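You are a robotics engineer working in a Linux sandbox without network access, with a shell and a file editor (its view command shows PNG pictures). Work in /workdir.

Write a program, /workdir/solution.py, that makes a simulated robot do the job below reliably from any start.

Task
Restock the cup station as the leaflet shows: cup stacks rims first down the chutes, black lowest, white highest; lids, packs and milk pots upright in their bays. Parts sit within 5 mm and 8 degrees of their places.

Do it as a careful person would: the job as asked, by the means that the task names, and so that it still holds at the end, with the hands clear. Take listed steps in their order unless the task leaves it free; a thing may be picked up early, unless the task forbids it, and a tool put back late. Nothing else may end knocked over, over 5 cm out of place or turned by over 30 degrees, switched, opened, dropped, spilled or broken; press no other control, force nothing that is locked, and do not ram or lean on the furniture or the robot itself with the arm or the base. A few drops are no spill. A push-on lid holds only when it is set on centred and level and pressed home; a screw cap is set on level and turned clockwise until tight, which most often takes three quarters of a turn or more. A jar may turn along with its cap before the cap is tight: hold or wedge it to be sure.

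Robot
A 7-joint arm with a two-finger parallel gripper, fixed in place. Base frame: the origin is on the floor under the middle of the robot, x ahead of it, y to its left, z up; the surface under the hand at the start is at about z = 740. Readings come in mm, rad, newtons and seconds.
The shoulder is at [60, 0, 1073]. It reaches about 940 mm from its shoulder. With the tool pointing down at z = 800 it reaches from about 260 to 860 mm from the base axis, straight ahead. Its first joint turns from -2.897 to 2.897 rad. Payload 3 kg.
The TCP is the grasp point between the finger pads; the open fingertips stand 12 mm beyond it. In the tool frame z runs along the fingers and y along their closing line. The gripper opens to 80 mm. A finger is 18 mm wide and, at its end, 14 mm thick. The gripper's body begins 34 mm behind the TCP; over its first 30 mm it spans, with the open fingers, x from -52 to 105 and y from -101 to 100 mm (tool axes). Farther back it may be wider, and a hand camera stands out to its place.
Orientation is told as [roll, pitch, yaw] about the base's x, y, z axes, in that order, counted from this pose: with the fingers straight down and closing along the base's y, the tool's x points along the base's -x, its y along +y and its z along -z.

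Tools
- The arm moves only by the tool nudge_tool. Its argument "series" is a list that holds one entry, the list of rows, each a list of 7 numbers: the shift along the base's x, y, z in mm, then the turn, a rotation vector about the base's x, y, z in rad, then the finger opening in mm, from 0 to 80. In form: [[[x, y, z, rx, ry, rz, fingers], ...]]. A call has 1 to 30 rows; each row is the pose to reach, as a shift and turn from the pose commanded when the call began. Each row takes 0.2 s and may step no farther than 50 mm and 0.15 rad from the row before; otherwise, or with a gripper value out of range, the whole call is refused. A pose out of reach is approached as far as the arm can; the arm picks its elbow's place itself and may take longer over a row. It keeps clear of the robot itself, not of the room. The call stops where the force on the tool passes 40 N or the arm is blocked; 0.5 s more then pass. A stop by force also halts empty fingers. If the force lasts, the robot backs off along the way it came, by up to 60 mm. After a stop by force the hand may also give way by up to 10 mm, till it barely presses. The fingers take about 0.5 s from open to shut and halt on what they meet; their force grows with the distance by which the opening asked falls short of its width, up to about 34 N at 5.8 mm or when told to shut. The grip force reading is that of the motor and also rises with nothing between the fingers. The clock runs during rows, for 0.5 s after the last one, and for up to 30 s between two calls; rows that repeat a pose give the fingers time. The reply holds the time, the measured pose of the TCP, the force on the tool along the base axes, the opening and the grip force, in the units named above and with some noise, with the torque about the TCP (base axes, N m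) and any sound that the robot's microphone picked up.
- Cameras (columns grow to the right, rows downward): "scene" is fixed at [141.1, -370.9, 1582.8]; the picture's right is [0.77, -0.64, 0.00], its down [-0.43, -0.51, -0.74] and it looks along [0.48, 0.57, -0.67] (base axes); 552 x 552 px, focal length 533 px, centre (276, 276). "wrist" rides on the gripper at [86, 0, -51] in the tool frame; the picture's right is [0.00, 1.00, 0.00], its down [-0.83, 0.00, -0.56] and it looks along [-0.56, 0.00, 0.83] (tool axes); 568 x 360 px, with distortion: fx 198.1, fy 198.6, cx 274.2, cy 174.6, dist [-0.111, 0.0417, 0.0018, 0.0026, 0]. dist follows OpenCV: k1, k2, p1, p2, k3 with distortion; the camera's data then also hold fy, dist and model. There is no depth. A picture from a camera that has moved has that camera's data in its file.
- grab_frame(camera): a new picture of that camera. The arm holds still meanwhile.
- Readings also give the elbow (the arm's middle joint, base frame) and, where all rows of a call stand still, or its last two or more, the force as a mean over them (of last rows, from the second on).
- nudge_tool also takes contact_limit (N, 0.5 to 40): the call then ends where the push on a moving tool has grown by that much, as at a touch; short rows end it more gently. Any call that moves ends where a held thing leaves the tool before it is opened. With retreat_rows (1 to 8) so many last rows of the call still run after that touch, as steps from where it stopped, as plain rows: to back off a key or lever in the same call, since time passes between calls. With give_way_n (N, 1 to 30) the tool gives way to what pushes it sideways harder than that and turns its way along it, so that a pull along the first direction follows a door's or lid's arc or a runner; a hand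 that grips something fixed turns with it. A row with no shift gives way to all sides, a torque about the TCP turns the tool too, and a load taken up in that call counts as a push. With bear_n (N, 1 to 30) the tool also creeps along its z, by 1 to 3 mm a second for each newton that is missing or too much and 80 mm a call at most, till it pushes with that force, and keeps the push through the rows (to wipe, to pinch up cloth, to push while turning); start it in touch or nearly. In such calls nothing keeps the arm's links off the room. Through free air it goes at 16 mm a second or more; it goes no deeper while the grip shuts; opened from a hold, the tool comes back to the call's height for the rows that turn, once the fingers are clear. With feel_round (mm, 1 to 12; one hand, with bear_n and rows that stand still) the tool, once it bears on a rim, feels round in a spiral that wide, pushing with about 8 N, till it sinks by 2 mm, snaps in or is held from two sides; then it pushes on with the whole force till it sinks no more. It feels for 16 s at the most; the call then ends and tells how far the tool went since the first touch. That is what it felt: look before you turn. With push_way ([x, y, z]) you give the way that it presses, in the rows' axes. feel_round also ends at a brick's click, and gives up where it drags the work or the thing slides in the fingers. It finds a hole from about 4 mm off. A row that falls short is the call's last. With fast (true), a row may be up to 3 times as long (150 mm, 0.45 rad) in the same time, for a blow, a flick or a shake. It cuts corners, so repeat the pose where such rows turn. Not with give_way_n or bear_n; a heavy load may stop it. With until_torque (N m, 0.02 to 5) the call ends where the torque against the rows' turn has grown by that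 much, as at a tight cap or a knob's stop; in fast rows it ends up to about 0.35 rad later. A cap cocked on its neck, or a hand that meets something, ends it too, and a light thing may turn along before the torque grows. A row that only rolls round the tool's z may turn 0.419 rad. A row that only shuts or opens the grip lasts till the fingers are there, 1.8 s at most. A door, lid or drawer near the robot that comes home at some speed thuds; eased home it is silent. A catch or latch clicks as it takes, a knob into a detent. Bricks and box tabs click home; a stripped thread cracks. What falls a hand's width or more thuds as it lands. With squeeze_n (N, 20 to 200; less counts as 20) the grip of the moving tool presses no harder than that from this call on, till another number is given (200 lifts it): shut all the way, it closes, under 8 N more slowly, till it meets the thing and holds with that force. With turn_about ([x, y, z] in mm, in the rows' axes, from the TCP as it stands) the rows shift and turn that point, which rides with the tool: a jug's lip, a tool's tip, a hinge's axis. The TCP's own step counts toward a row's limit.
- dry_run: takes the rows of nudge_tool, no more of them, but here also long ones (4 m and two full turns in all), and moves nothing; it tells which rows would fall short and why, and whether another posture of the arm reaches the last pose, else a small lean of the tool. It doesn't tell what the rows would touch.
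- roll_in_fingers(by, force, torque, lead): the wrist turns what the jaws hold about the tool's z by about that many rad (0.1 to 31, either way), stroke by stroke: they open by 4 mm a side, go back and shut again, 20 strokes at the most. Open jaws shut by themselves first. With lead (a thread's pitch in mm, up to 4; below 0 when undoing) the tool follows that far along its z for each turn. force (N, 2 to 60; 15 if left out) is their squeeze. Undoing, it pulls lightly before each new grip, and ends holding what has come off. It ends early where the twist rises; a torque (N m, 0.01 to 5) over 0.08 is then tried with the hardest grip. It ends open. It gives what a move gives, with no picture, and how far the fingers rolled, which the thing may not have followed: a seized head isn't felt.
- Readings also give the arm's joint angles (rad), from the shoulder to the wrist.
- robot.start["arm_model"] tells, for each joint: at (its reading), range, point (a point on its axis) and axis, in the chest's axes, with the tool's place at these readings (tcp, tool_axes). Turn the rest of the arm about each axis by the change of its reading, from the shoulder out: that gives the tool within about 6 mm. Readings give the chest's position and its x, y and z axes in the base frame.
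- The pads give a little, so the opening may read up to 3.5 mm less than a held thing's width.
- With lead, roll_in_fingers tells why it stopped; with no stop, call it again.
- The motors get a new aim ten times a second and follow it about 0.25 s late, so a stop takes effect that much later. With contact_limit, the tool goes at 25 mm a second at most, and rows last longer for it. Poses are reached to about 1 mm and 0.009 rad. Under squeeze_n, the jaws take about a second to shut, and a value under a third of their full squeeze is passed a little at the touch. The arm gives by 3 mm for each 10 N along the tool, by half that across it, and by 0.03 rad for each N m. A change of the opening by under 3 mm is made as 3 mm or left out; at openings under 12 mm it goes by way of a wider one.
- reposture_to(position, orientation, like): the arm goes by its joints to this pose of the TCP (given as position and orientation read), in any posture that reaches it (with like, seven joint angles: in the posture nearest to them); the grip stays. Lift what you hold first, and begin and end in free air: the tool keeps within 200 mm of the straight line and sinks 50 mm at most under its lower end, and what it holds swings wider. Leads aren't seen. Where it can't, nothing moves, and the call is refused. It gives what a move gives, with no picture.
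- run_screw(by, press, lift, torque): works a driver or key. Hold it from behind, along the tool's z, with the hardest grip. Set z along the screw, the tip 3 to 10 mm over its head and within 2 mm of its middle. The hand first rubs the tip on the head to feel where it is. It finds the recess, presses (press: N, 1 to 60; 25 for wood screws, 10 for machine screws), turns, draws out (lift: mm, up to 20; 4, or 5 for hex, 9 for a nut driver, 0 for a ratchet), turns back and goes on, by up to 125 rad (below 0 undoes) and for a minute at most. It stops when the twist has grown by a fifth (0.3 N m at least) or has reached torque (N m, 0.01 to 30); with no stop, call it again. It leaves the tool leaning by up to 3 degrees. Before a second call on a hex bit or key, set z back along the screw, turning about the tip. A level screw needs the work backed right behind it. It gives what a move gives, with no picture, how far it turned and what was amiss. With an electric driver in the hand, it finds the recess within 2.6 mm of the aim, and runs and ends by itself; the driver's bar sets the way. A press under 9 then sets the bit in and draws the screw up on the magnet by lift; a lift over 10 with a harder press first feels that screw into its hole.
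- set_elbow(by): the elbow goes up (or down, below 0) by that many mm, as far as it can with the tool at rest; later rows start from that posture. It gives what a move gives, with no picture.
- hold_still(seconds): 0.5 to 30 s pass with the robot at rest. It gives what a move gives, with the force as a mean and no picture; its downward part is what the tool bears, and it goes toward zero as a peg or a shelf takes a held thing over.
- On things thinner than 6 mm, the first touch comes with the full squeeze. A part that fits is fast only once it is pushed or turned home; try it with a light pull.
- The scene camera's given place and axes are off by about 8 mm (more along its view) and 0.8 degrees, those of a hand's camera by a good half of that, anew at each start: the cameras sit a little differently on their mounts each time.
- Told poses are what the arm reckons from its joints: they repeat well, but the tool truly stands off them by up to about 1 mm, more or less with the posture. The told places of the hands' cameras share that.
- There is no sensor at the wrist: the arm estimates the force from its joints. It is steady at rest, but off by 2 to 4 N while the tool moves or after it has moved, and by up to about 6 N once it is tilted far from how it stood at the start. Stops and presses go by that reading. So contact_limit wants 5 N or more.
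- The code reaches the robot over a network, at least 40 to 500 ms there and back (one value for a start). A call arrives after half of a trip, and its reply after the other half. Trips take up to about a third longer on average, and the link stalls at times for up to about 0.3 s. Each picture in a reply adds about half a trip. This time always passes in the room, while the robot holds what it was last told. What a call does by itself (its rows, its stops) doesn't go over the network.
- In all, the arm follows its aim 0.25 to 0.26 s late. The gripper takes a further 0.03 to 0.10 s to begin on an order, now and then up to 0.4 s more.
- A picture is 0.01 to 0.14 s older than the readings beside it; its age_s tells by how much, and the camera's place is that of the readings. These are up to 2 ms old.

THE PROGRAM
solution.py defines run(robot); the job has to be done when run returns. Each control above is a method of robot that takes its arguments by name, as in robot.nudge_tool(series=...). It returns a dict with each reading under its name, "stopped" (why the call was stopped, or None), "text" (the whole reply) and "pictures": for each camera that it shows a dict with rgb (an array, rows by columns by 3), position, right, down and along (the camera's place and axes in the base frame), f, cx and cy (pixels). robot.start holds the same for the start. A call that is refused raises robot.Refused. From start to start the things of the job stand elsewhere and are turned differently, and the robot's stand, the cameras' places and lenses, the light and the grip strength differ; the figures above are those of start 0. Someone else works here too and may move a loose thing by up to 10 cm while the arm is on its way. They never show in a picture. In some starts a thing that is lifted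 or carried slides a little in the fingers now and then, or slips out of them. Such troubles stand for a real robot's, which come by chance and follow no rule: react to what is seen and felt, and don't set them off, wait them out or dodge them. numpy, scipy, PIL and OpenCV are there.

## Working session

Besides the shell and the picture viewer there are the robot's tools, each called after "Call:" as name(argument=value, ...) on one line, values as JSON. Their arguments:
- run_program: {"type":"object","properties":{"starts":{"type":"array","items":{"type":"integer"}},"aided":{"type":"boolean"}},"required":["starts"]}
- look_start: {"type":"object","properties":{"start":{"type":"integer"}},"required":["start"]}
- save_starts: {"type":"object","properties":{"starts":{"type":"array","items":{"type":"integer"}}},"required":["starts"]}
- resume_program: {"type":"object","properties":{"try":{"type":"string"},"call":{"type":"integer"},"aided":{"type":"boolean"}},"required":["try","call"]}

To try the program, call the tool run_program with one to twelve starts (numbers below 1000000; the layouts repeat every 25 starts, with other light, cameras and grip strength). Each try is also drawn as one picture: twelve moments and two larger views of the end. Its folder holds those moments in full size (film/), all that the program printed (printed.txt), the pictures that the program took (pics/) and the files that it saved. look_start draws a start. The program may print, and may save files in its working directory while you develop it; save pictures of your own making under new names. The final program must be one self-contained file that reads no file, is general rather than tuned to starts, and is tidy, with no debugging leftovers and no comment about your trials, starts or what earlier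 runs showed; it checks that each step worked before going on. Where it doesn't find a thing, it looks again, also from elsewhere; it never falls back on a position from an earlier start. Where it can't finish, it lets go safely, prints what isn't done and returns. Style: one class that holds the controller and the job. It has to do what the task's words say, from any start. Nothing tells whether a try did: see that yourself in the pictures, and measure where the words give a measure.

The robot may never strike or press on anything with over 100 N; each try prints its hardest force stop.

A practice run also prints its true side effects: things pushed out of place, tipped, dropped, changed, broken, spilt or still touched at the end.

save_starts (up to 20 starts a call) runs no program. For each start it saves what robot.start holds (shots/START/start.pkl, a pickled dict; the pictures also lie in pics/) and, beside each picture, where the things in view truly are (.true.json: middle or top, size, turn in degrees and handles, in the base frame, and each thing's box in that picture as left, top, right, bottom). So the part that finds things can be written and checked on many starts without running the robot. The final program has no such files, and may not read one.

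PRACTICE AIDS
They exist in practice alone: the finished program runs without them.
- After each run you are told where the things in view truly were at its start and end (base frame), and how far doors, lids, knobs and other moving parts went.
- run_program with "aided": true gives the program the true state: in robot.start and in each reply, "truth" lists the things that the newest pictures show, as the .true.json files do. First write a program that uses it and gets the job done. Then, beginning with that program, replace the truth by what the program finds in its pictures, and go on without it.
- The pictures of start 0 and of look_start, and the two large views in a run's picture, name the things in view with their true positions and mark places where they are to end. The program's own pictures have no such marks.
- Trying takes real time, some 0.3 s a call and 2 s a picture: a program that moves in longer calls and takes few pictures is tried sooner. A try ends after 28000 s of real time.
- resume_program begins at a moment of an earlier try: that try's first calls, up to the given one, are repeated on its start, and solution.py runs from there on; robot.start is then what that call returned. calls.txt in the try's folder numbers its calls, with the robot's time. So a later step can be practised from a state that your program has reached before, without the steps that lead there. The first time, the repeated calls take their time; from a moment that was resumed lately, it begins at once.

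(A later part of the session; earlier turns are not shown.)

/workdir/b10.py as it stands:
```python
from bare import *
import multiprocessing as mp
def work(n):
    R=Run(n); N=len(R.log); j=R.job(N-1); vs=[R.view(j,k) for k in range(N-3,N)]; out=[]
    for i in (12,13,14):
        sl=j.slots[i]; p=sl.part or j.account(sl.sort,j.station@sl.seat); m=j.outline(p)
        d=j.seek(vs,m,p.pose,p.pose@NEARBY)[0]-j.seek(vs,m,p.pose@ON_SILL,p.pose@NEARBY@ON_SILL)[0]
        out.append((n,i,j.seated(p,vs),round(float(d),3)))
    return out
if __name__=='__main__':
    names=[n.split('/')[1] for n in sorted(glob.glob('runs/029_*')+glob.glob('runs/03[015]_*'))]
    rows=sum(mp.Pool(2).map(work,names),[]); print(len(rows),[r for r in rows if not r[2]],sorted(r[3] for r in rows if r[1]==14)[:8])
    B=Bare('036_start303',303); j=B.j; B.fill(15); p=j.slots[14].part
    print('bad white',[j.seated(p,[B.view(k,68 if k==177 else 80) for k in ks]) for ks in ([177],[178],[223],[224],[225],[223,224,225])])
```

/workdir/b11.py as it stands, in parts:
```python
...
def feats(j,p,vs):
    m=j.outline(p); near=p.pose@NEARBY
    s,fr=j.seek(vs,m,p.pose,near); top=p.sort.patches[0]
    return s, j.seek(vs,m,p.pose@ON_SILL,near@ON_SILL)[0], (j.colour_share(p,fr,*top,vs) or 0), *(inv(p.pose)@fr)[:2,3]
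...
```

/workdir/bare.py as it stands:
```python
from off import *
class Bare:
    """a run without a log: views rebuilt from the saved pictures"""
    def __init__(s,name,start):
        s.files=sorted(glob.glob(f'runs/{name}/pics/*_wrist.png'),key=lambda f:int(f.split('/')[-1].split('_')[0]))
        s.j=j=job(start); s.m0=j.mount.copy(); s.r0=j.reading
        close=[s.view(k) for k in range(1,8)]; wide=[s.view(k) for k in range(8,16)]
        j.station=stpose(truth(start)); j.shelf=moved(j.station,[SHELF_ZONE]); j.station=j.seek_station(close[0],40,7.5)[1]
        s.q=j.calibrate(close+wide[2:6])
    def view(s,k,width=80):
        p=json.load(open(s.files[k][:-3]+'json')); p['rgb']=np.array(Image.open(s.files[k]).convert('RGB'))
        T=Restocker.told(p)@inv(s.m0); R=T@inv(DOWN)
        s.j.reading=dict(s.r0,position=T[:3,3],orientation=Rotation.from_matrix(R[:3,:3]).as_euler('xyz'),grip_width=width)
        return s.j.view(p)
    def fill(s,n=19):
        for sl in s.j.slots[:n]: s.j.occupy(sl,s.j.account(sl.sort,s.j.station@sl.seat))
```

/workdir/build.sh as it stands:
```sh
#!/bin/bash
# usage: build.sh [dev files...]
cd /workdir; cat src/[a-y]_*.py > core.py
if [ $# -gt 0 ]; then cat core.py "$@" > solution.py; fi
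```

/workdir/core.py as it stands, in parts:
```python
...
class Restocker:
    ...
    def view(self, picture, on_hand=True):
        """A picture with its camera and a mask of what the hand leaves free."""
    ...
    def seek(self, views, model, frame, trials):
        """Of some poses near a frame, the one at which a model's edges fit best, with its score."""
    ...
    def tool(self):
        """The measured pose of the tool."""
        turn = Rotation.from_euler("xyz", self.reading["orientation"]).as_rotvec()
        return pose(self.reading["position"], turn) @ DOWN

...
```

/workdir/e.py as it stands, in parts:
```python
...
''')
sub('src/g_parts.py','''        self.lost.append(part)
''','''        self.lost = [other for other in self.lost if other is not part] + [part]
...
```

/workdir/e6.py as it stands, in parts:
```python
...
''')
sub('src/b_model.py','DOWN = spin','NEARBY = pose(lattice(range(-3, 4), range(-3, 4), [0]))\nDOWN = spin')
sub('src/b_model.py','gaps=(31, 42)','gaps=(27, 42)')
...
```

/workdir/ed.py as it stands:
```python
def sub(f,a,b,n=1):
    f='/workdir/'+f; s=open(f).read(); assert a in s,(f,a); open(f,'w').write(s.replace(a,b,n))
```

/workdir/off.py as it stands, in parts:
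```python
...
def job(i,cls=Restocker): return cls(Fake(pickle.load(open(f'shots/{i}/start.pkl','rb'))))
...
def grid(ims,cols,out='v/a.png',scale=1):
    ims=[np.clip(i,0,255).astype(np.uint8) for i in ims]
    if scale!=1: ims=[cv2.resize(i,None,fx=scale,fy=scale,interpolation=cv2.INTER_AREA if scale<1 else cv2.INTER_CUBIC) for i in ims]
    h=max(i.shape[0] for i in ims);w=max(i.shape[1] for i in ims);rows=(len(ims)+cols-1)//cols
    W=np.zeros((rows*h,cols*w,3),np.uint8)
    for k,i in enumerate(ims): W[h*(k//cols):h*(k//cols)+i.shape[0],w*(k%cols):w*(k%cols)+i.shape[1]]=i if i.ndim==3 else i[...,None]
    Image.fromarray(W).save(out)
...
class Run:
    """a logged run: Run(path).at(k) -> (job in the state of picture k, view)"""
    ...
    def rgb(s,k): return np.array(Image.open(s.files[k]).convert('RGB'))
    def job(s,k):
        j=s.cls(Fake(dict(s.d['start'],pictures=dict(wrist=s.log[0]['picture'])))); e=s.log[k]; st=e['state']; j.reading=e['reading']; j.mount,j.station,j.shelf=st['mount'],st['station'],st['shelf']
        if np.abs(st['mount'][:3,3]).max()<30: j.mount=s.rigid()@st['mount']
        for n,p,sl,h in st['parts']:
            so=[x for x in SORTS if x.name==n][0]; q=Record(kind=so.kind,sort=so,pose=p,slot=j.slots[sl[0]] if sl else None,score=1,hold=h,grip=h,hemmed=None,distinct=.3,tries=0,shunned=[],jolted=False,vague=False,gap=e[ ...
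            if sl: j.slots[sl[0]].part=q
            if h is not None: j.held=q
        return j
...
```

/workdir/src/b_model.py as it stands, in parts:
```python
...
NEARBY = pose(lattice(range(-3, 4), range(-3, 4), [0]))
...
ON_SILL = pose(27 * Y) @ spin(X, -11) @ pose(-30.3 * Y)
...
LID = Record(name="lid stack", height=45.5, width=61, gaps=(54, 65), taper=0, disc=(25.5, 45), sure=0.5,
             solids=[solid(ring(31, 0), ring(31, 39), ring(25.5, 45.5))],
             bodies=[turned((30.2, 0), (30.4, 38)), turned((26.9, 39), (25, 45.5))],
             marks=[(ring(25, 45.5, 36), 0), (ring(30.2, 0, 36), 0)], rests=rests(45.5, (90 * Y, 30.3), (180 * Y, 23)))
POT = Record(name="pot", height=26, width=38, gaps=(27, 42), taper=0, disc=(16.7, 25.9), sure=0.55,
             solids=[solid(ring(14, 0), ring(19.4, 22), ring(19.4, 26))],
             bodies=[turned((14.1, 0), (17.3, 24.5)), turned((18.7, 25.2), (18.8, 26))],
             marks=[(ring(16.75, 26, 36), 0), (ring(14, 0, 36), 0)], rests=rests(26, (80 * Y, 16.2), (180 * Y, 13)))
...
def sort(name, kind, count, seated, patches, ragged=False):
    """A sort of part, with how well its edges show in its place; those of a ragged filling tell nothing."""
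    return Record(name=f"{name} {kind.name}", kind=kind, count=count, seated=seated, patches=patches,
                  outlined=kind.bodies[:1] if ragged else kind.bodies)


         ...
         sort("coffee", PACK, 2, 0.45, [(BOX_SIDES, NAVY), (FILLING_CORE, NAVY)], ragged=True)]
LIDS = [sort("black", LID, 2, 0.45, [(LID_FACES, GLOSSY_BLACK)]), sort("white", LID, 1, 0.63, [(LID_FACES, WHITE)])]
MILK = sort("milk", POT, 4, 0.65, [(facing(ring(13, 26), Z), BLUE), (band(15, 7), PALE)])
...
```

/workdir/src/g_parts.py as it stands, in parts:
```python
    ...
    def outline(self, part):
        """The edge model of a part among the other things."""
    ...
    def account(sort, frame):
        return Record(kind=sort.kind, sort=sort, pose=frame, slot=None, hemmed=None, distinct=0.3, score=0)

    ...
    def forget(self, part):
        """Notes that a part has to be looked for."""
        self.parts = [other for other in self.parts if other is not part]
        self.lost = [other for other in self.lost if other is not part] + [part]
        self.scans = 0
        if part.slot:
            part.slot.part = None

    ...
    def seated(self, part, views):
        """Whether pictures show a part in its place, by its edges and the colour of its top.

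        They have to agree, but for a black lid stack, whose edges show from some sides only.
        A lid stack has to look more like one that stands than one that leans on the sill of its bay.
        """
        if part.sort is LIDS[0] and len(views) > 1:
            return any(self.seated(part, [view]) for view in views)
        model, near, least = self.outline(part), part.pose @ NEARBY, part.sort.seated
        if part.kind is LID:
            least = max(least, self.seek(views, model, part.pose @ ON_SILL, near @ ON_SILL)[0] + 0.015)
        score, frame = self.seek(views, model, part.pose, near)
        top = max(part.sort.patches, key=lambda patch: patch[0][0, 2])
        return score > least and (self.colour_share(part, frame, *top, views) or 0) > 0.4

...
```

```bash
cd /workdir; grep -n "def front_views" -A8 src/*.py; cat > b12.py <<'E'
from b11 import *
def work(n):
    R=Run(n); N=len(R.log); j=R.job(N-1); out=[]
    for p in [p for p in j.parts if p.kind in (LID,POT)]: j.forget(p)
    tools=[R.view(j,k).tool for k in range(N-3,N)]
    early=[R.view(j,k) for k in range(0,12)]
    vs=[min(early,key=lambda v:norm(v.tool[:3,3]-t[:3,3])) for t in tools]
    d=max(norm(v.tool[:3,3]-t[:3,3]) for v,t in zip(vs,tools))
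    for i in (12,13):
        sl=j.slots[i]; p=j.account(sl.sort,j.station@sl.seat)
        out.append((n,i,d,feats(j,p,vs),[feats(j,p,[v]) for v in vs]))
    return out
if __name__=='__main__':
    names=[n.split('/')[1] for n in sorted(glob.glob('runs/029_*')+glob.glob('runs/03[0158]_*'))]
    rows=sum(mp.Pool(2).map(work,names),[]); print(np.percentile([r[2] for r in rows],[0,50,90,100]))
    a=np.array([r[3] for r in rows]); print(np.percentile(np.c_[a,a[:,0]-a[:,1]],[0,5,50,95,100],axis=0))
    a=np.array([r[4] for r in rows]).reshape(-1,5); print(np.percentile(np.c_[a,a[:,0]-a[:,1]],[0,5,50,95,100],axis=0))
E
time python b12.py
```

```text
src/f_station.py:102:    def front_views(self):
src/f_station.py-103-        """Pictures of the station from its right, its left and its front."""
src/f_station.py-104-        return [view for shot in STATION_SHOTS[2::-1] for view in self.look_at(*shot)]
src/f_station.py-105-
src/f_station.py-106-    def locate_station(self):
src/f_station.py-107-        """Looks where the station stands now."""
src/f_station.py-108-        views = self.front_views()
src/f_station.py-109-        for span in (15, 100) if views else []:
src/f_station.py-110-            before = self.station
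[ 1.28 13.11 25.91 34.2 ]
[[ 0.12  0.13  0.23 -3.   -3.   -0.03]
 [ 0.18  0.15  0.27 -3.   -3.    0.01]
 [ 0.24  0.19  0.43 -2.   -3.    0.05]
 [ 0.32  0.24  0.58  3.   -2.95  0.1 ]
 [ 0.4   0.31  0.67  3.   -2.    0.12]]
[[ 0.09  0.09  0.   -3.   -3.   -0.09]
 [ 0.14  0.15  0.   -3.   -3.   -0.06]
 [ 0.24  0.2   0.43 -1.   -3.    0.06]
 [ 0.37  0.26  1.    3.    1.05  0.13]
 [ 0.46  0.37  1.    3.    3.    0.15]]
real	0m19.111s
user	0m30.645s
sys	0m2.117s
```

```bash
cd /workdir; cp -r src src_old8; python - <<'E'
from ed import sub
sub('src/g_parts.py','''        They have to agree, but for a black lid stack, whose edges show from some sides only.
        A lid stack has to look more like one that stands than one that leans on the sill of its bay.
        """
        if part.sort is LIDS[0] and len(views) > 1:
            return any(self.seated(part, [view]) for view in views)
        model, near, least = self.outline(part), part.pose @ NEARBY, part.sort.seated
        if part.kind is LID:
            least = max(least, self.seek(views, model, part.pose @ ON_SILL, near @ ON_SILL)[0] + 0.015)
''','''        A lid stack has to look more like one that stands than one that leans on the sill of its bay.
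        The edges of a black one are faint, so more is asked of that lead and of its colour.
        """
        lead, share = (0.05, 0.85) if part.sort is LIDS[0] else (0.015, 0.4)
        model, near, least = self.outline(part), part.pose @ NEARBY, part.sort.seated
        if part.kind is LID:
            least = max(least, self.seek(views, model, part.pose @ ON_SILL, near @ ON_SILL)[0] + lead)
''')
sub('src/g_parts.py','''*top, views) or 0) > 0.4''','''*top, views) or 0) > share''')
sub('src/b_model.py','''sort("black", LID, 2, 0.45,''','''sort("black", LID, 2, 0.27,''')
E
./build.sh; sed -i "s#runs/03\[015\]_\*#runs/03[0158]_*#" b10.py; time python b10.py; cat runs/038_start303/printed.txt | tail -30; cat runs/038_start303/notes.txt | tail -30
```

```text
150 [('031_start241', 13, np.False_, -0.017)] [0.028, 0.039, 0.041, 0.044, 0.051, 0.051, 0.052, 0.052]
bad white [np.False_, np.False_, np.False_, np.False_, np.False_, np.False_]
[40] the arm refuses a move: it found no way there; nothing moved; [40] the arm refuses a move: it found no way there; nothing moved; [40] the arm does not take the planned posture; [40] there is no free way for the arm; [117] the milk pot is not seen where it was; [146] the milk pot is not seen where it was; [153] the milk pot slipped out of the fingers; [197] a milk pot is not to be found; [200] a milk pot is not to be found; [203] not done: milk pot; filled 18 1455 1607.0
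[153]   load 0.77 [ 0.5  0.2 -0.5  0.   0.1  0. ] 36.8
[153] PUT [16] room 10.23 q [ 0.5  0.2 -0.   2.6 -1.8  0.4 -0.6]
[153]   STOP the held thing left the tool; the commanded pose is now the measured o [0.8, 1.4, -3.0] [ -72. -161.   81.]
[153] SETBACK the milk pot slipped out of the fingers
[156] FOUND 18 []
[159]   unseen 3 milk pot [ 75. -86.  11.] 0.65 0.0
[159] HUNT ['milk pot']
[166] FOUND 18 []
[174] FOUND 18 []
[182] FOUND 18 []
[182] TAKE milk pot [ -21. -188.    0.] room 12.0 level 23.0 skew/lean/roll [ 0. 35.  0.] q [ 0.9  0.1 -0.   2.7 -1.1  0.7 -0.6]
[184]   width 36.8
[186]   load 0.93 [-0.4  0.1 -0.3  0.   0.2  0. ] 36.8
[186] PUT [16] room 9.85 q [ 0.5  0.2 -0.   2.6 -1.8  0.4 -0.6]
[187]   load 0.86 [-0.4  0.2 -0.2 -0.  -0.1 -0. ] 36.8
[187]   stat 0.81 [-0.7 -0.5  0.3  0.1]
[188]   load 0.89 [-0.4  0.1 -0.2 -0.  -0.   0. ] 36.8
[188]   stat 0.8 [-0.1 -0.6  0.  -0. ]
[189] TAKE milk pot [  61. -218.    0.] room 12.0 level 23.0 skew/lean/roll [  0. -15.   0.] q [ 0.6 -0.   0.   2.8 -0.   0.6 -3.2]
[191]   width 36.8
[193]   load 0.71 [-0.4 -0.3  0.2 -0.   0.1  0. ] 36.8
[193] PUT [17] room 5.67 q [ 0.6  0.3 -0.1  2.6 -0.  -0.   0.1]
[194]   load 0.6 [-0.4 -0.3  0.1  0.   0.1  0. ] 36.8
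[194]   stat 0.94 [-0.6  0.2  0.5  0.2]
[195]   load 0.61 [-0.4 -0.3  0.1 -0.   0.  -0. ] 36.8
[195]   stat 0.94 [-0.3 -0.   0.5  0.1]
[196]   unseen 1 milk pot [-25. -86.  11.] 0.85 0.19
[197] SETBACK a milk pot is not to be found
[200] SETBACK a milk pot is not to be found
[203] SETBACK not done: milk pot
real	0m12.461s
user	0m18.488s
sys	0m0.975s
```

```bash
cd /workdir; python - <<'E'
from off import *
R=Run('038_start303')
print([(k,R.log[k]['tag']) for k in range(151,160)])
for k in range(151,160):
    print(k,np.round(R.log[k]['reading']['position']),R.log[k]['reading']['clock'])
j=R.job(153); print(j.station[:3,3], np.degrees(np.arctan2(j.station[1,0],j.station[0,0])))
grid([R.rgb(k) for k in (152,153,154,155,156,160)],2)
E
grep -n "left the tool" -B6 -A3 runs/038_start303/calls.txt | cut -c1-200 | head -40; grep -n "\[15[0-3]\]" runs/038_start303/notes.txt
```

```text
[(151, 'take take fetch advance'), (152, 'take take fetch advance'), (153, 'look_from look_at search advance'), (154, 'look_from look_at search advance'), (155, 'look_from look_at search advance'), (156, 'look_from look_at front_views search'), (157, 'look_from look_at front_views search'), (158, 'look_from look_at front_views search'), (159, 'look_from compare find_on_station find_on_station')]
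151 [337. 375. 769.] 1313.3
152 [338. 375. 819.] 1317.2
153 [ 262.  373. 1018.] 1326.1
154 [ 328.  328. 1026.] 1330.1
155 [ 367.  316. 1023.] 1334.6
156 [473. 302. 972.] 1345.4
157 [476. 182. 973.] 1349.4
158 [ 433.  240. 1000.] 1352.1
159 [429. 237. 999.] 1354.0
[539.02 243.38 740.  ] -88.31642355446243
169:[151]   width 36.8
170:[153]   load 0.77 [ 0.5  0.2 -0.5  0.   0.1  0. ] 36.8
171:[153] PUT [16] room 10.23 q [ 0.5  0.2 -0.   2.6 -1.8  0.4 -0.6]
172:[153]   STOP the held thing left the tool; the commanded pose is now the measured o [0.8, 1.4, -3.0] [ -72. -161.   81.]
173:[153] SETBACK the milk pot slipped out of the fingers
```

View /workdir/v/a.png

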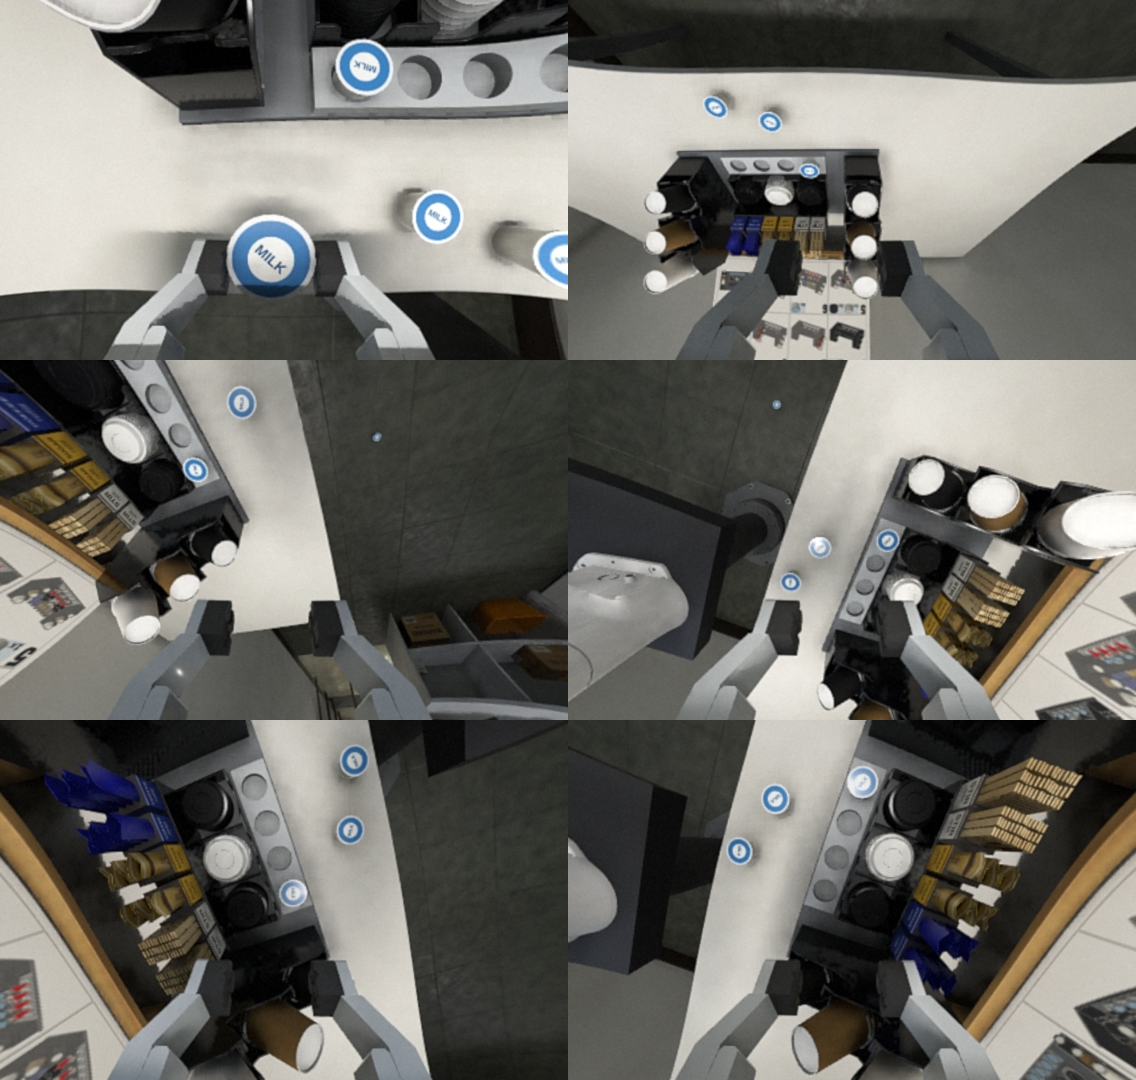

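```bash
cd /workdir; cat src/d_arm.py src/e_path.py; sed -n 1,100p src/i_hand.py
```

```text
    # ----- the arm -----

    def tool(self):
        """The measured pose of the tool."""
        turn = Rotation.from_euler("xyz", self.reading["orientation"]).as_rotvec()
        return pose(self.reading["position"], turn) @ DOWN

    def joints(self):
        return np.array(self.reading["joint angles"], float)

    def learn_arm(self, start):
        model = start["arm_model"]
        chest = pose(start["chest position"])
        chest[:3, :3] = np.array(start["chest axes"]).T
        tool = pose(model["tcp"], Rotation.from_matrix(np.array(model["tool_axes"]).T).as_rotvec())
        low, high = np.array(model["range"], float).T
        points = carry(chest, model["point"])
        axes = unit(np.array(model["axis"]) @ chest[:3, :3].T)
        twists = np.zeros((7, 4, 4))
        twists[:, :3, :3] = np.cross(np.eye(3), axes[:, None])
        twists[:, :3, 3] = np.cross(points, axes)
        self.arm = Record(rest=np.array(model["at"]), low=low, high=high, tool=chest @ tool,
                          points=points, axes=axes, twists=twists)
        self.shoulder = points[1]

    def forward(self, joints):
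        """The tool's poses and each joint's place and axis, for rows of joint angles."""
        arm, angles = self.arm, (joints - self.arm.rest)[..., None, None]
        links = np.eye(4) + np.sin(angles) * arm.twists + (1 - np.cos(angles)) * (arm.twists @ arm.twists)
        for k in range(1, 7):
            links[:, k] = links[:, k - 1] @ links[:, k]
        turns = links[..., :3, :3]
        points = (turns @ arm.points[..., None])[..., 0] + links[..., :3, 3]
        return links[:, 6] @ arm.tool, points, (turns @ arm.axes[..., None])[..., 0]

    def inverse(self, tools, joints, rounds=14):
        """Joint angles near given ones for some tool poses, and which of them are reached."""
        low, high = self.arm.low + 0.06, self.arm.high - 0.06
        joints = first = np.clip(np.broadcast_to(joints, (len(tools), 7)), low, high)
        for left in range(rounds, 0, -1):
            reached, points, axes = self.forward(joints)
            shift, turn = difference(reached, tools)
            error = np.c_[shift / 300, turn]
            levers = np.cross(axes, reached[:, None, :3, 3] - points) / 300
            jacobian = np.concatenate([levers, axes], 2).swapaxes(1, 2)
            ease = np.clip(np.minimum(joints - low, high - joints) / 0.25, 0.02, 1)
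            weighted = jacobian * (ease * [1, 1, 0.3, 1, 1, 1, 1])[:, None]
            wish = np.zeros_like(joints)
            if left > 9:
                wish += (np.maximum(low + 0.35 - joints, 0) - np.maximum(joints - high + 0.35, 0)) / 2
                wish[:, 2] += 0.15 * (first - joints)[:, 2]
            wanted = error[..., None] - jacobian @ wish[..., None]
            pull = np.linalg.solve(weighted @ jacobian.swapaxes(1, 2) + 3e-4 * np.eye(6), wanted)
            step = wish + (weighted.swapaxes(1, 2) @ pull)[..., 0]
            step /= np.maximum(1, 2 * np.abs(step).max(1, keepdims=True))
            joints = np.clip(joints + step, low, high)
        return joints, norm(error, axis=1) < 0.003

    def postures(self, tools, elbow=0):
        """Joint angles for tool poses, with the elbow up, or out to one side and the wrist turned over."""
        wrist = tools[:, :3, 3] - 200 * tools[:, :3, 2] - self.shoulder
        seed = [-elbow, 0.7, 1.1 * elbow, 2.3, -2.2 * elbow, 0.8, 0] if elbow else [0, 0.3, 0, 1.9, 0, 0.9, 0]
        joints = np.tile(seed, (len(tools), 1))
        joints[:, 0] += np.arctan2(wrist[:, 1], wrist[:, 0])
        rest = inv(self.forward(joints)[0]) @ tools
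        roll = np.arctan2(rest[:, 1, 0] - rest[:, 0, 1], rest[:, 0, 0] + rest[:, 1, 1])
        least = (self.arm.low[6] + self.arm.high[6]) / 2 - np.pi
        joints[:, 6] = (roll - least) % (2 * np.pi) + least
        return self.inverse(tools, joints, 30)

    def strain(self, joints):
        """How near the joints are to their limits: 0 when far, over 1 when too near."""
        spare = np.minimum(joints - self.arm.low, self.arm.high - joints).min(-1)
        return np.clip((0.4 - spare) / 0.3, 0, None)

    def heed(self, reading):
        """Takes in a reply, and notices when the load is gone."""
        self.reading, part = reading, self.held
        if part and reading["stopped"]:
            part.jolted = True
        if part and ("left the tool" in str(reading["stopped"]) or reading["grip_width"] < 12):
            self.held = None
            self.forget(part)
            raise Setback(f"the {part.sort.name} slipped out of the fingers")

    def send(self, rows, **options):
        rows = [[float(value) for value in row] + [float(self.opening)] for row in rows]
        self.heed(self.robot.nudge_tool(series=[rows], **options))

    def glide(self, goal, touch=None):
        """Moves the tool straight to a pose, till a touch if asked; tells whether it arrived."""
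        shift, turn = difference(self.tool(), goal)
        stride = 5 if touch else 22 if self.held else 30
        count = int(np.clip(max(norm(shift) / stride, norm(turn) / 0.08), 0, 28)) + 2
        shares = np.arange(1, count + 1) / count
        if not touch:
            shares = (shares + (1 - np.cos(np.pi * shares)) / 2) / 2
        self.send(np.outer(shares, np.r_[shift, turn]), **({"contact_limit": touch} if touch else {}))
        return not self.reading["stopped"] and norm(difference(self.tool(), goal)[0]) < 3

    def settle(self, goal):
        """Takes out what is left between the measured pose and the goal."""
        for _ in range(4):
            shift, turn = difference(self.tool(), goal)
            if norm(shift) < 0.35 and norm(turn) < 0.003:
                break
            self.glide(goal)

    def grip(self, opening):
        """Opens the fingers, or shuts them gently; returns the gap between them."""
        self.opening = opening
        self.send(np.zeros((2, 6)), squeeze_n=20)
        return self.reading["grip_width"]

    def swing(self, joints, stride=1.0):
        """Moves by the joints, in legs short enough to keep to the checked way.

        If the arm refuses a leg, shorter ones are tried, and at last a straight move of the tool.
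        """
        start = self.joints()
        legs = int(np.max(np.abs(joints - start) / [1.0, 0.8, 0.8, 1.2, 1.2, 1.2, 3.0]) / stride) + 1
        for via in np.linspace(start, joints, legs + 1)[1:]:
            tool = self.forward(via[None])[0][0]
            angles = Rotation.from_matrix((tool @ DOWN)[:3, :3]).as_euler("xyz")
            try:
                self.heed(self.robot.reposture_to(
                    position=tool[:3, 3].tolist(), orientation=angles.tolist(), like=via.tolist()))
            except self.robot.Refused as refusal:
                if stride == 1:
                    return self.swing(joints, 0.2)
                posture, reached = self.inverse(tool[None], self.joints())
                if not (reached[0] and self.arm_room(posture, self.obstacles())[0] > 8 and self.glide(tool)):
                    raise NoWay(f"the arm refuses a move: {refusal}") from refusal
            if self.reading["stopped"]:
                raise Setback(f"the arm was stopped: {self.reading['stopped']}")
        if stride < 1 and np.abs(self.joints() - joints).max() > 0.5:
            raise NoWay("the arm does not take the planned posture")

    # ----- free paths -----

    def obstacles(self, without=None, layer=0):
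        """All solids in the robot's frame, the table first; a layer on it may stand for loose parts."""
        column = ring(115, 0) + self.shoulder * (1, 1, 0)
        solids = [block((-2000, 2000), (-2000, 2000), (0, TABLE + layer)),
                  solid(column, column + Z * (self.shoulder[2] + 110))]
        return solids + moved(self.station, STATION) + self.shelf + self.part_solids(without or self.held)

    def part_solids(self, without=None):
        return [s for part in self.parts if part is not without for s in moved(part.pose, part.kind.solids)]

    @staticmethod
    def hand_points(opening):
        finger = FINGER_POINTS + Y * opening / 2
        return np.vstack([PALM_POINTS, finger, finger * (1, -1, 1)])

    def moving_points(self):
        """The hand and its load, with room for the load to slide or even to swing, in the tool's frame."""
        points = self.hand_points(self.reading["grip_width"])
        if self.held:
            kind = self.held.kind
            load = np.vstack([kind.points, kind.points[kind.points[:, 2] < 1] - SAG * kind.height * Z])
            swings = PADS @ spin(Y, range(0, 360, 20) if self.held.vague else [0]) @ inv(PADS)
            points = np.vstack([points, *carry(swings @ self.held.hold, load[::3 if self.held.vague else 1])])
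        return points

    def arm_room(self, joints, solids):
        """How far the forearm and the wrist stay from the solids."""
        _, points, axes = self.forward(joints)
        forearm = points[:, 5:6] - np.arange(0, 400, 35)[:, None] * axes[:, 4:5]
        flank = [forearm[:, :5] + side * axes[:, 5:6] for side in (40, 75)]
        centres = np.concatenate([forearm, *flank, (points[:, 5:6] + points[:, 6:]) / 2], 1)
        return clearance(centres, solids[:1] + solids[2:], 100) - 57

    def layer(self):
        """The height of the tallest part that may still stand anywhere on the table."""
        return max([slot.sort.kind.height for slot in self.slots if not slot.part], default=CUP.height)

    def doubts(self):
        """Where loose parts may have been moved to unseen; the empty hand keeps over the whole table."""
        if not self.held:
            return self.obstacles(layer=self.layer())[:1]
        return [s for part in self.loose() if norm((part.pose - self.tool())[:2, 3]) > NEAR
                for s in moved(pose(part.pose[:3, 3]), [part.kind.range])]

    def detours(self, start, goal, count):
        """Joint angles by way of which the arm may get round something between two postures."""
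        bases = np.linspace(start, goal, 3)
        tools = self.forward(bases)[0]
        inward = unit((self.shoulder - tools[:, :3, 3]) * (1, 1, 0))
        steps = [pose(Z * rise + inward * pull) @ tools
                 for rise, pull in product((0, 45, 100, 170, 260), (0, 60, 130, 210, -70))][1:]
        near, reached = self.inverse(np.concatenate(steps), np.tile(bases, (len(steps), 1)), 18)
        far = start + (goal - start) * self.random.random((count, 7))
        far[:, [1, 3, 5]] += self.random.uniform((-0.9, -1.2, -0.2), (0.2, 0.2, 0.6), (count, 3))
        return np.vstack([near[reached], far])

    def lane(self, start, goal):
        """Joint angles, between two postures, that carry the load upright round the station's front."""
        bases, hold = np.linspace(start, goal, 4), self.held.hold
        loads = self.forward(bases)[0] @ hold
        axes = loads[:, :3, 2]
        upright = pose(turn=unit(np.cross(axes, Z)) * np.arccos(np.clip(axes[:, 2:], -1, 1))) @ loads
        upright[:, :3, 3] = 0
        spots = np.vstack([lattice(range(-320, 321, 80), (-135, -175), [0]), lattice((-270, 270), (-70, 30), [0])])
        spots = np.vstack([carry(self.station, spots), ring(90, TABLE, 8) + loads[0, :3, 3] * (1, 1, 0)])
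        heights = SAG * self.held.kind.height + np.array([22, 48, 70, 120, 165])
        spots = (spots[:, None] + np.outer(heights, Z)).reshape(-1, 3)
        tools = (pose(spots)[:, None] @ upright @ inv(hold)).reshape(-1, 4, 4)
        joints, reached = self.inverse(tools, np.tile(bases, (len(spots), 1)), 22)
        return joints[reached]

    def hazards(self, stops):
        """For the legs between all stops, their length weighed by how bad it would be to lose the load.

        It is safest upright and low over the open table, away from the table's edge.
        """
        loads, half = inv(self.station) @ self.forward(stops)[0] @ self.held.hold, self.held.kind.height / 2
        states = np.c_[carry(loads, [half * Z])[:, 0], np.arccos(np.clip(loads[:, 2, 2], -1, 1)) / DEG]
        legs, total = states[:, None] - states, 0
        for share in np.arange(0.05, 1, 0.1):
            x, y, z, tilt = np.moveaxis(states + share * legs, -1, 0)
            x = np.abs(x)
            over, behind = (x < 240) & (y > -120), (x < 260) & (y > np.where(x < 120, 60, -40))
            total += (z - half) / 25 + np.minimum(tilt / 8, 3) + 4 * over + 8 * behind + np.maximum(-170 - y, 0) / 10
        return norm(legs, axis=2) * np.maximum(total / 10, 1)

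    def route(self, goal, margin, count):
        """The stops of a short way to some joint angles that is clear and safe for a load, or None."""
        stops, points = np.array([self.joints(), goal]), self.moving_points()
        solids, doubts = self.obstacles(), self.doubts()

        def room(joints, points):
            cloud = carry(self.forward(joints)[0], points)
            return np.c_[np.minimum(clearance(cloud, solids, 20), self.arm_room(joints, solids)),
                         clearance(cloud, doubts, 20)]

        ends, spare = self.forward(stops)[0][:, :3, 3], room(stops, points)

        def clear(joints, points):
            away = norm(self.forward(joints)[0][:, None, :3, 3] - ends, axis=2)
            needed = (spare - (2, 10) + away[..., None] * margin / (180, 45)).min(1)
            return (room(joints, points) >= np.minimum(margin, needed)).all(1)

        def passable(first, last):
            way = np.linspace(first, last, int(norm((last - first) * LEVERS) / 15) + 2)
            return clear(way[::3], points[::8]).all() and clear(way, points).all()

        if not self.held and passable(*stops):
            return [goal]
        detours = np.vstack([self.detours(*stops, count)] + ([self.lane(*stops)] if self.held else []))
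        detours = detours[self.strain(detours) < 1]
        stops = np.vstack([stops, detours[clear(detours, points[::3])]])
        costs = norm((stops[:, None] - stops) * LEVERS, axis=2) + 80
        if self.held:
            costs += self.hazards(stops) + costs ** 2 / 1500 + 200
        places, checked = self.forward(stops)[0][:, :3, 3], set()
        while (before := dijkstra(costs, indices=1, return_predecessors=True)[1])[0] >= 0:
            chain = [0]
            while chain[-1] != 1:
                chain.append(before[chain[-1]])
            for leg in zip(chain, chain[1:]):
                if leg not in checked and not passable(*stops[list(leg)]):
                    alike = np.outer(*(norm(places - places[end], axis=1) < 40 for end in leg))
                    costs[alike | alike.T] *= 1.15
                    costs[leg] = costs[leg[::-1]] = 0
                    break
                checked.add(leg)
            else:
                return list(stops[chain[1:]])
        return None

    def find_route(self, goal):
        for margin, count in ((18, 60), (12, 120), (7, 200)):
            if stops := self.route(goal, margin, count):
                return stops
        raise NoWay("there is no free way for the arm")

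    def travel(self, goal):
        for joints in self.find_route(goal):
            self.swing(joints)

    def vantages(self, point, distance, side, tilt):
        """Postures that aim the camera at a point, best first.

        The camera stands to the given side of the hand, in degrees from the station's
        front. The later postures lean, in case the first are too near to something.
        """
        sight = spin(Y, -20)[:3, 2]
        outward = unit((point - self.shoulder) * (1, 1, 0))
        leans, sides = np.array(list(product((0, 12, -12, 24, 36, 48), (0, 25, -25)))).T
        upright = pose(turn=difference(np.eye(4), self.station)[1]) @ spin(Z, 90 + side + sides)
        tools = (pose(point) @ spin(np.cross(outward, Z), leans) @ upright @ spin(Y, tilt) @ DOWN
                 @ pose(-distance * sight - CAMERA))
        joints, reached = self.postures(tools)
        return joints[reached & (self.strain(joints) < 1)]

    def look_from(self, joints, margin):
        """A list with a picture from the first of some postures that is clear; empty if none can be had."""
        if len(joints):
            solids = self.obstacles(layer=self.layer())
            room = clearance(carry(self.forward(joints)[0], self.moving_points()), solids, 40)
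            for posture in joints[np.minimum(room, self.arm_room(joints, solids)) > margin][:1]:
                with suppress(NoWay):
                    self.travel(posture)
                    return [self.look()]
        return []

    def look_at(self, point, distance, side, tilt=20):
        """A list with a picture of a point of the station's frame, or an empty one."""
        return self.look_from(self.vantages(carry(self.station, [point])[0], distance, side, tilt), 25)


    # ----- handling the parts -----

    def sight_grip(self, view):
        """Measures where on the pads the part was caught."""
        part, model = self.held, self.outline(self.held)
        start = view.tool @ part.hold
        offsets = np.outer(np.arange(-3, 3.1, 0.5), np.cross(view.tool[:3, 1], start[:3, 2]))
        found = self.seek([view], model, start, pose(offsets) @ start)[1]
        shift, quality = self.fit([view], model, lambda shift: pose(shift) @ found, (1, 1, 0.02), (3, 2, 1.5))
        part.pose = pose(shift) @ found if quality > 0.3 else start
        part.hold = part.grip = part.caught = inv(view.tool) @ part.pose
        return quality

    def sight_load(self, view):
        """Measures how far the held part has moved between the pads.

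        A slide across them and a swing round them look much alike. The part is
        taken to have swung if it was jolted, and else to have slid.
        """
        part, model, pads = self.held, self.outline(self.held), view.tool @ PADS
        kept = view.tool @ part.grip
        if len(model(view, kept)) < 20:
            return 0
        across, axis = unit(np.cross(pads[:3, 1], kept[:3, 2])), kept[:3, 2]

        def fitted(start, slack, reaches):
            def place(numbers):
                swing = pads @ pose(Y * numbers[0], Y * numbers[1]) @ inv(pads)
                return swing @ pose(numbers[2] * axis + numbers[3] * across) @ start

            numbers, quality = self.fit([view], model, place, slack, reaches)
            return quality, place(numbers)

        quality, part.pose = fitted(kept, (0.3, 0.012, 0.25, 0.05), (2, 1.5))
        slides = np.arange(-6, 0.3 * part.kind.height, 1.5)
        if part.kind.taper:
            slides = (part.gap - self.reading["grip_width"]) / part.kind.taper + np.arange(-7.5, 5, 1.5)
        sunk = pose([side * across - slide * axis for slide, side in product(slides, np.arange(-9, 9.1, 0.75))
                     if abs(side) < (0.1 if part.jolted else 0.8 + abs(slide))]) @ kept
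        least, slack = quality + 0.12, (0.3, 0.02, 1, 0.1) if part.jolted else (0.3, 0.012, 1, 0.7)
        for swings in np.arange(-24, 25).reshape(7, 7) if part.jolted else [[0]]:
            trials = ((pads @ spin(Y, swings) @ inv(pads))[:, None] @ sunk).reshape(-1, 4, 4)
            score, frame = fitted(self.seek([view], model, kept, trials)[1], slack, (3, 2, 1.5))
            if (score := score - abs(np.mean(swings)) / 125) > max(least, quality):
                quality, part.pose = score, frame
                part.grip, part.gap = inv(view.tool) @ frame, self.reading["grip_width"]
        part.hold, part.jolted = inv(view.tool) @ part.pose, False
        return quality

    def press(self, goal, force=7):
        """Moves the tool to a pose unless it meets something; returns how far short it stays."""
        self.glide(goal, touch=force)
        return norm(difference(self.tool(), goal)[0])

    def withdraw(self):
        """Backs out to the safe height by the way that the hand came, letting go of all but a load."""
        if self.opening == 0 and not self.held:
            self.grip(min(80, self.reading["grip_width"] + PICK_GAP))
        while self.way_out:
            self.glide(self.way_out[0])
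            del self.way_out[0]
            if self.reading["stopped"]:
                raise Setback("the hand was stopped on its way up")

    def set_out(self, plan, joints):
        """Travels to where a plan begins; a plan that the arm cannot get to is avoided from then on."""
        try:
            self.travel(joints)
        except NoWay:
            self.bumps += 3 * [plan.frame @ inv(plan.hold)]
            raise

    def reach(self, plan):
        """Brings the hand close over a loose part; returns the tool's pose for touching it."""
        part, views = plan.part, []
        grasp = inv(part.pose) @ plan.frame @ inv(plan.hold)
        self.grip(plan.opening)
        self.set_out(plan, plan.joints)
        for _ in range(2):
            views.append(self.look())
            self.review(views[-1])
            self.refine(part, views)
            self.way_out = [plan.high]
            self.settle(pose(plan.back) @ part.pose @ grasp)
        self.way_out = [self.tool(), plan.high]
        return part.pose @ grasp

    def take(self, plan):
        """Picks a part off the table; the pads turn it square to them."""
        part = plan.part
        if self.press(tool := self.reach(plan)) > 3:
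            self.bumps += 3 * [tool]
            self.forget(part)
            raise Setback(f"the fingers met something on the way to the {part.sort.name}")
        part.gap = self.grip(0)
        if not part.kind.gaps[0] < part.gap < part.kind.gaps[1]:
            self.forget(part)
            raise Setback(f"the {part.sort.name} is not in the fingers")
        sides = X + Y if part.kind.disc else X if part.gap < 32 else Y
```

```bash
cd /workdir; cat src/*.py > solution.py; cp solution.py final_v2.py; wc solution.py; awk 'length>120' solution.py | wc -l; grep -n -i "open(\|pickle\|truth\|trial run\|start [0-9]\|debug\|TODO\|json\|os\.\|sleep" solution.py; grep -n "^class \|^def \|^import\|^from" solution.py; python -m pyflakes solution.py 2>&1 | head; python -c "import solution"; cat src/a_head.py | head -30; cat src/z_run.py
```

```text
  2070  13117 107637 solution.py
0
11:from contextlib import suppress
12:from copy import copy
13:from itertools import product
14:from types import SimpleNamespace as Record
16:import cv2
17:import numpy as np
18:from numpy.linalg import inv, norm
19:from scipy.ndimage import gaussian_filter1d, map_coordinates
20:from scipy.optimize import least_squares
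21:from scipy.sparse.csgraph import dijkstra
22:from scipy.spatial import ConvexHull
23:from scipy.spatial.transform import Rotation
29:def pose(shift=(0, 0, 0), turn=(0, 0, 0)):
40:def spin(axis, degrees):
45:def carry(frames, points):
51:def difference(start, end):
59:def apart(first, second):
65:def unit(vectors):
69:def lattice(xs, ys, zs):
73:def ring(radius, z, count=16):
78:def bounded(corners, planes):
82:def solid(*corners):
90:def block(xs, ys, zs):
94:def moved(frame, solids):
99:def skin(solids, step):
111:def clearance(points, solids, limit):
128:def hidden(eye, points, solids):
141:def blur(image, width):
145:def sample(image, pixels):
152:def edge(corners, contrast=0, step=4.0, closed=True):
170:def silhouette(corners, eye, contrast=0, step=4.0):
260:def turned(*profile):
265:def facing(points, normals):
270:def rests(height, *ways):
275:def band(radius, *heights):
306:def sort(name, kind, count, seated, patches, ragged=False):
354:class Setback(Exception):
358:class NoWay(Setback):
362:class Restocker:
2069:def run(robot):
python3.13: No module named pyflakes
"""Restocks the cup station as its leaflet shows.

The hand camera finds the station and the parts. Each part is then picked and
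put in its place along paths that are checked against a model of the table,
and each step is verified by a picture or by the readings of the gripper.

Lengths are in mm and poses are 4 x 4 matrices. The station's frame lies on the
table under its middle, with x to the right, y to the back and z up; a part's
frame lies in the middle of its foot.
"""
from contextlib import suppress
from copy import copy
from itertools import product
from types import SimpleNamespace as Record

import cv2
import numpy as np
from numpy.linalg import inv, norm
from scipy.ndimage import gaussian_filter1d, map_coordinates
from scipy.optimize import least_squares
from scipy.sparse.csgraph import dijkstra
from scipy.spatial import ConvexHull
from scipy.spatial.transform import Rotation

X, Y, Z = np.eye(3)
DEG = np.pi / 180


def pose(shift=(0, 0, 0), turn=(0, 0, 0)):
    """Poses from shifts and rotation vectors."""


def run(robot):
    Restocker(robot).restock()
```

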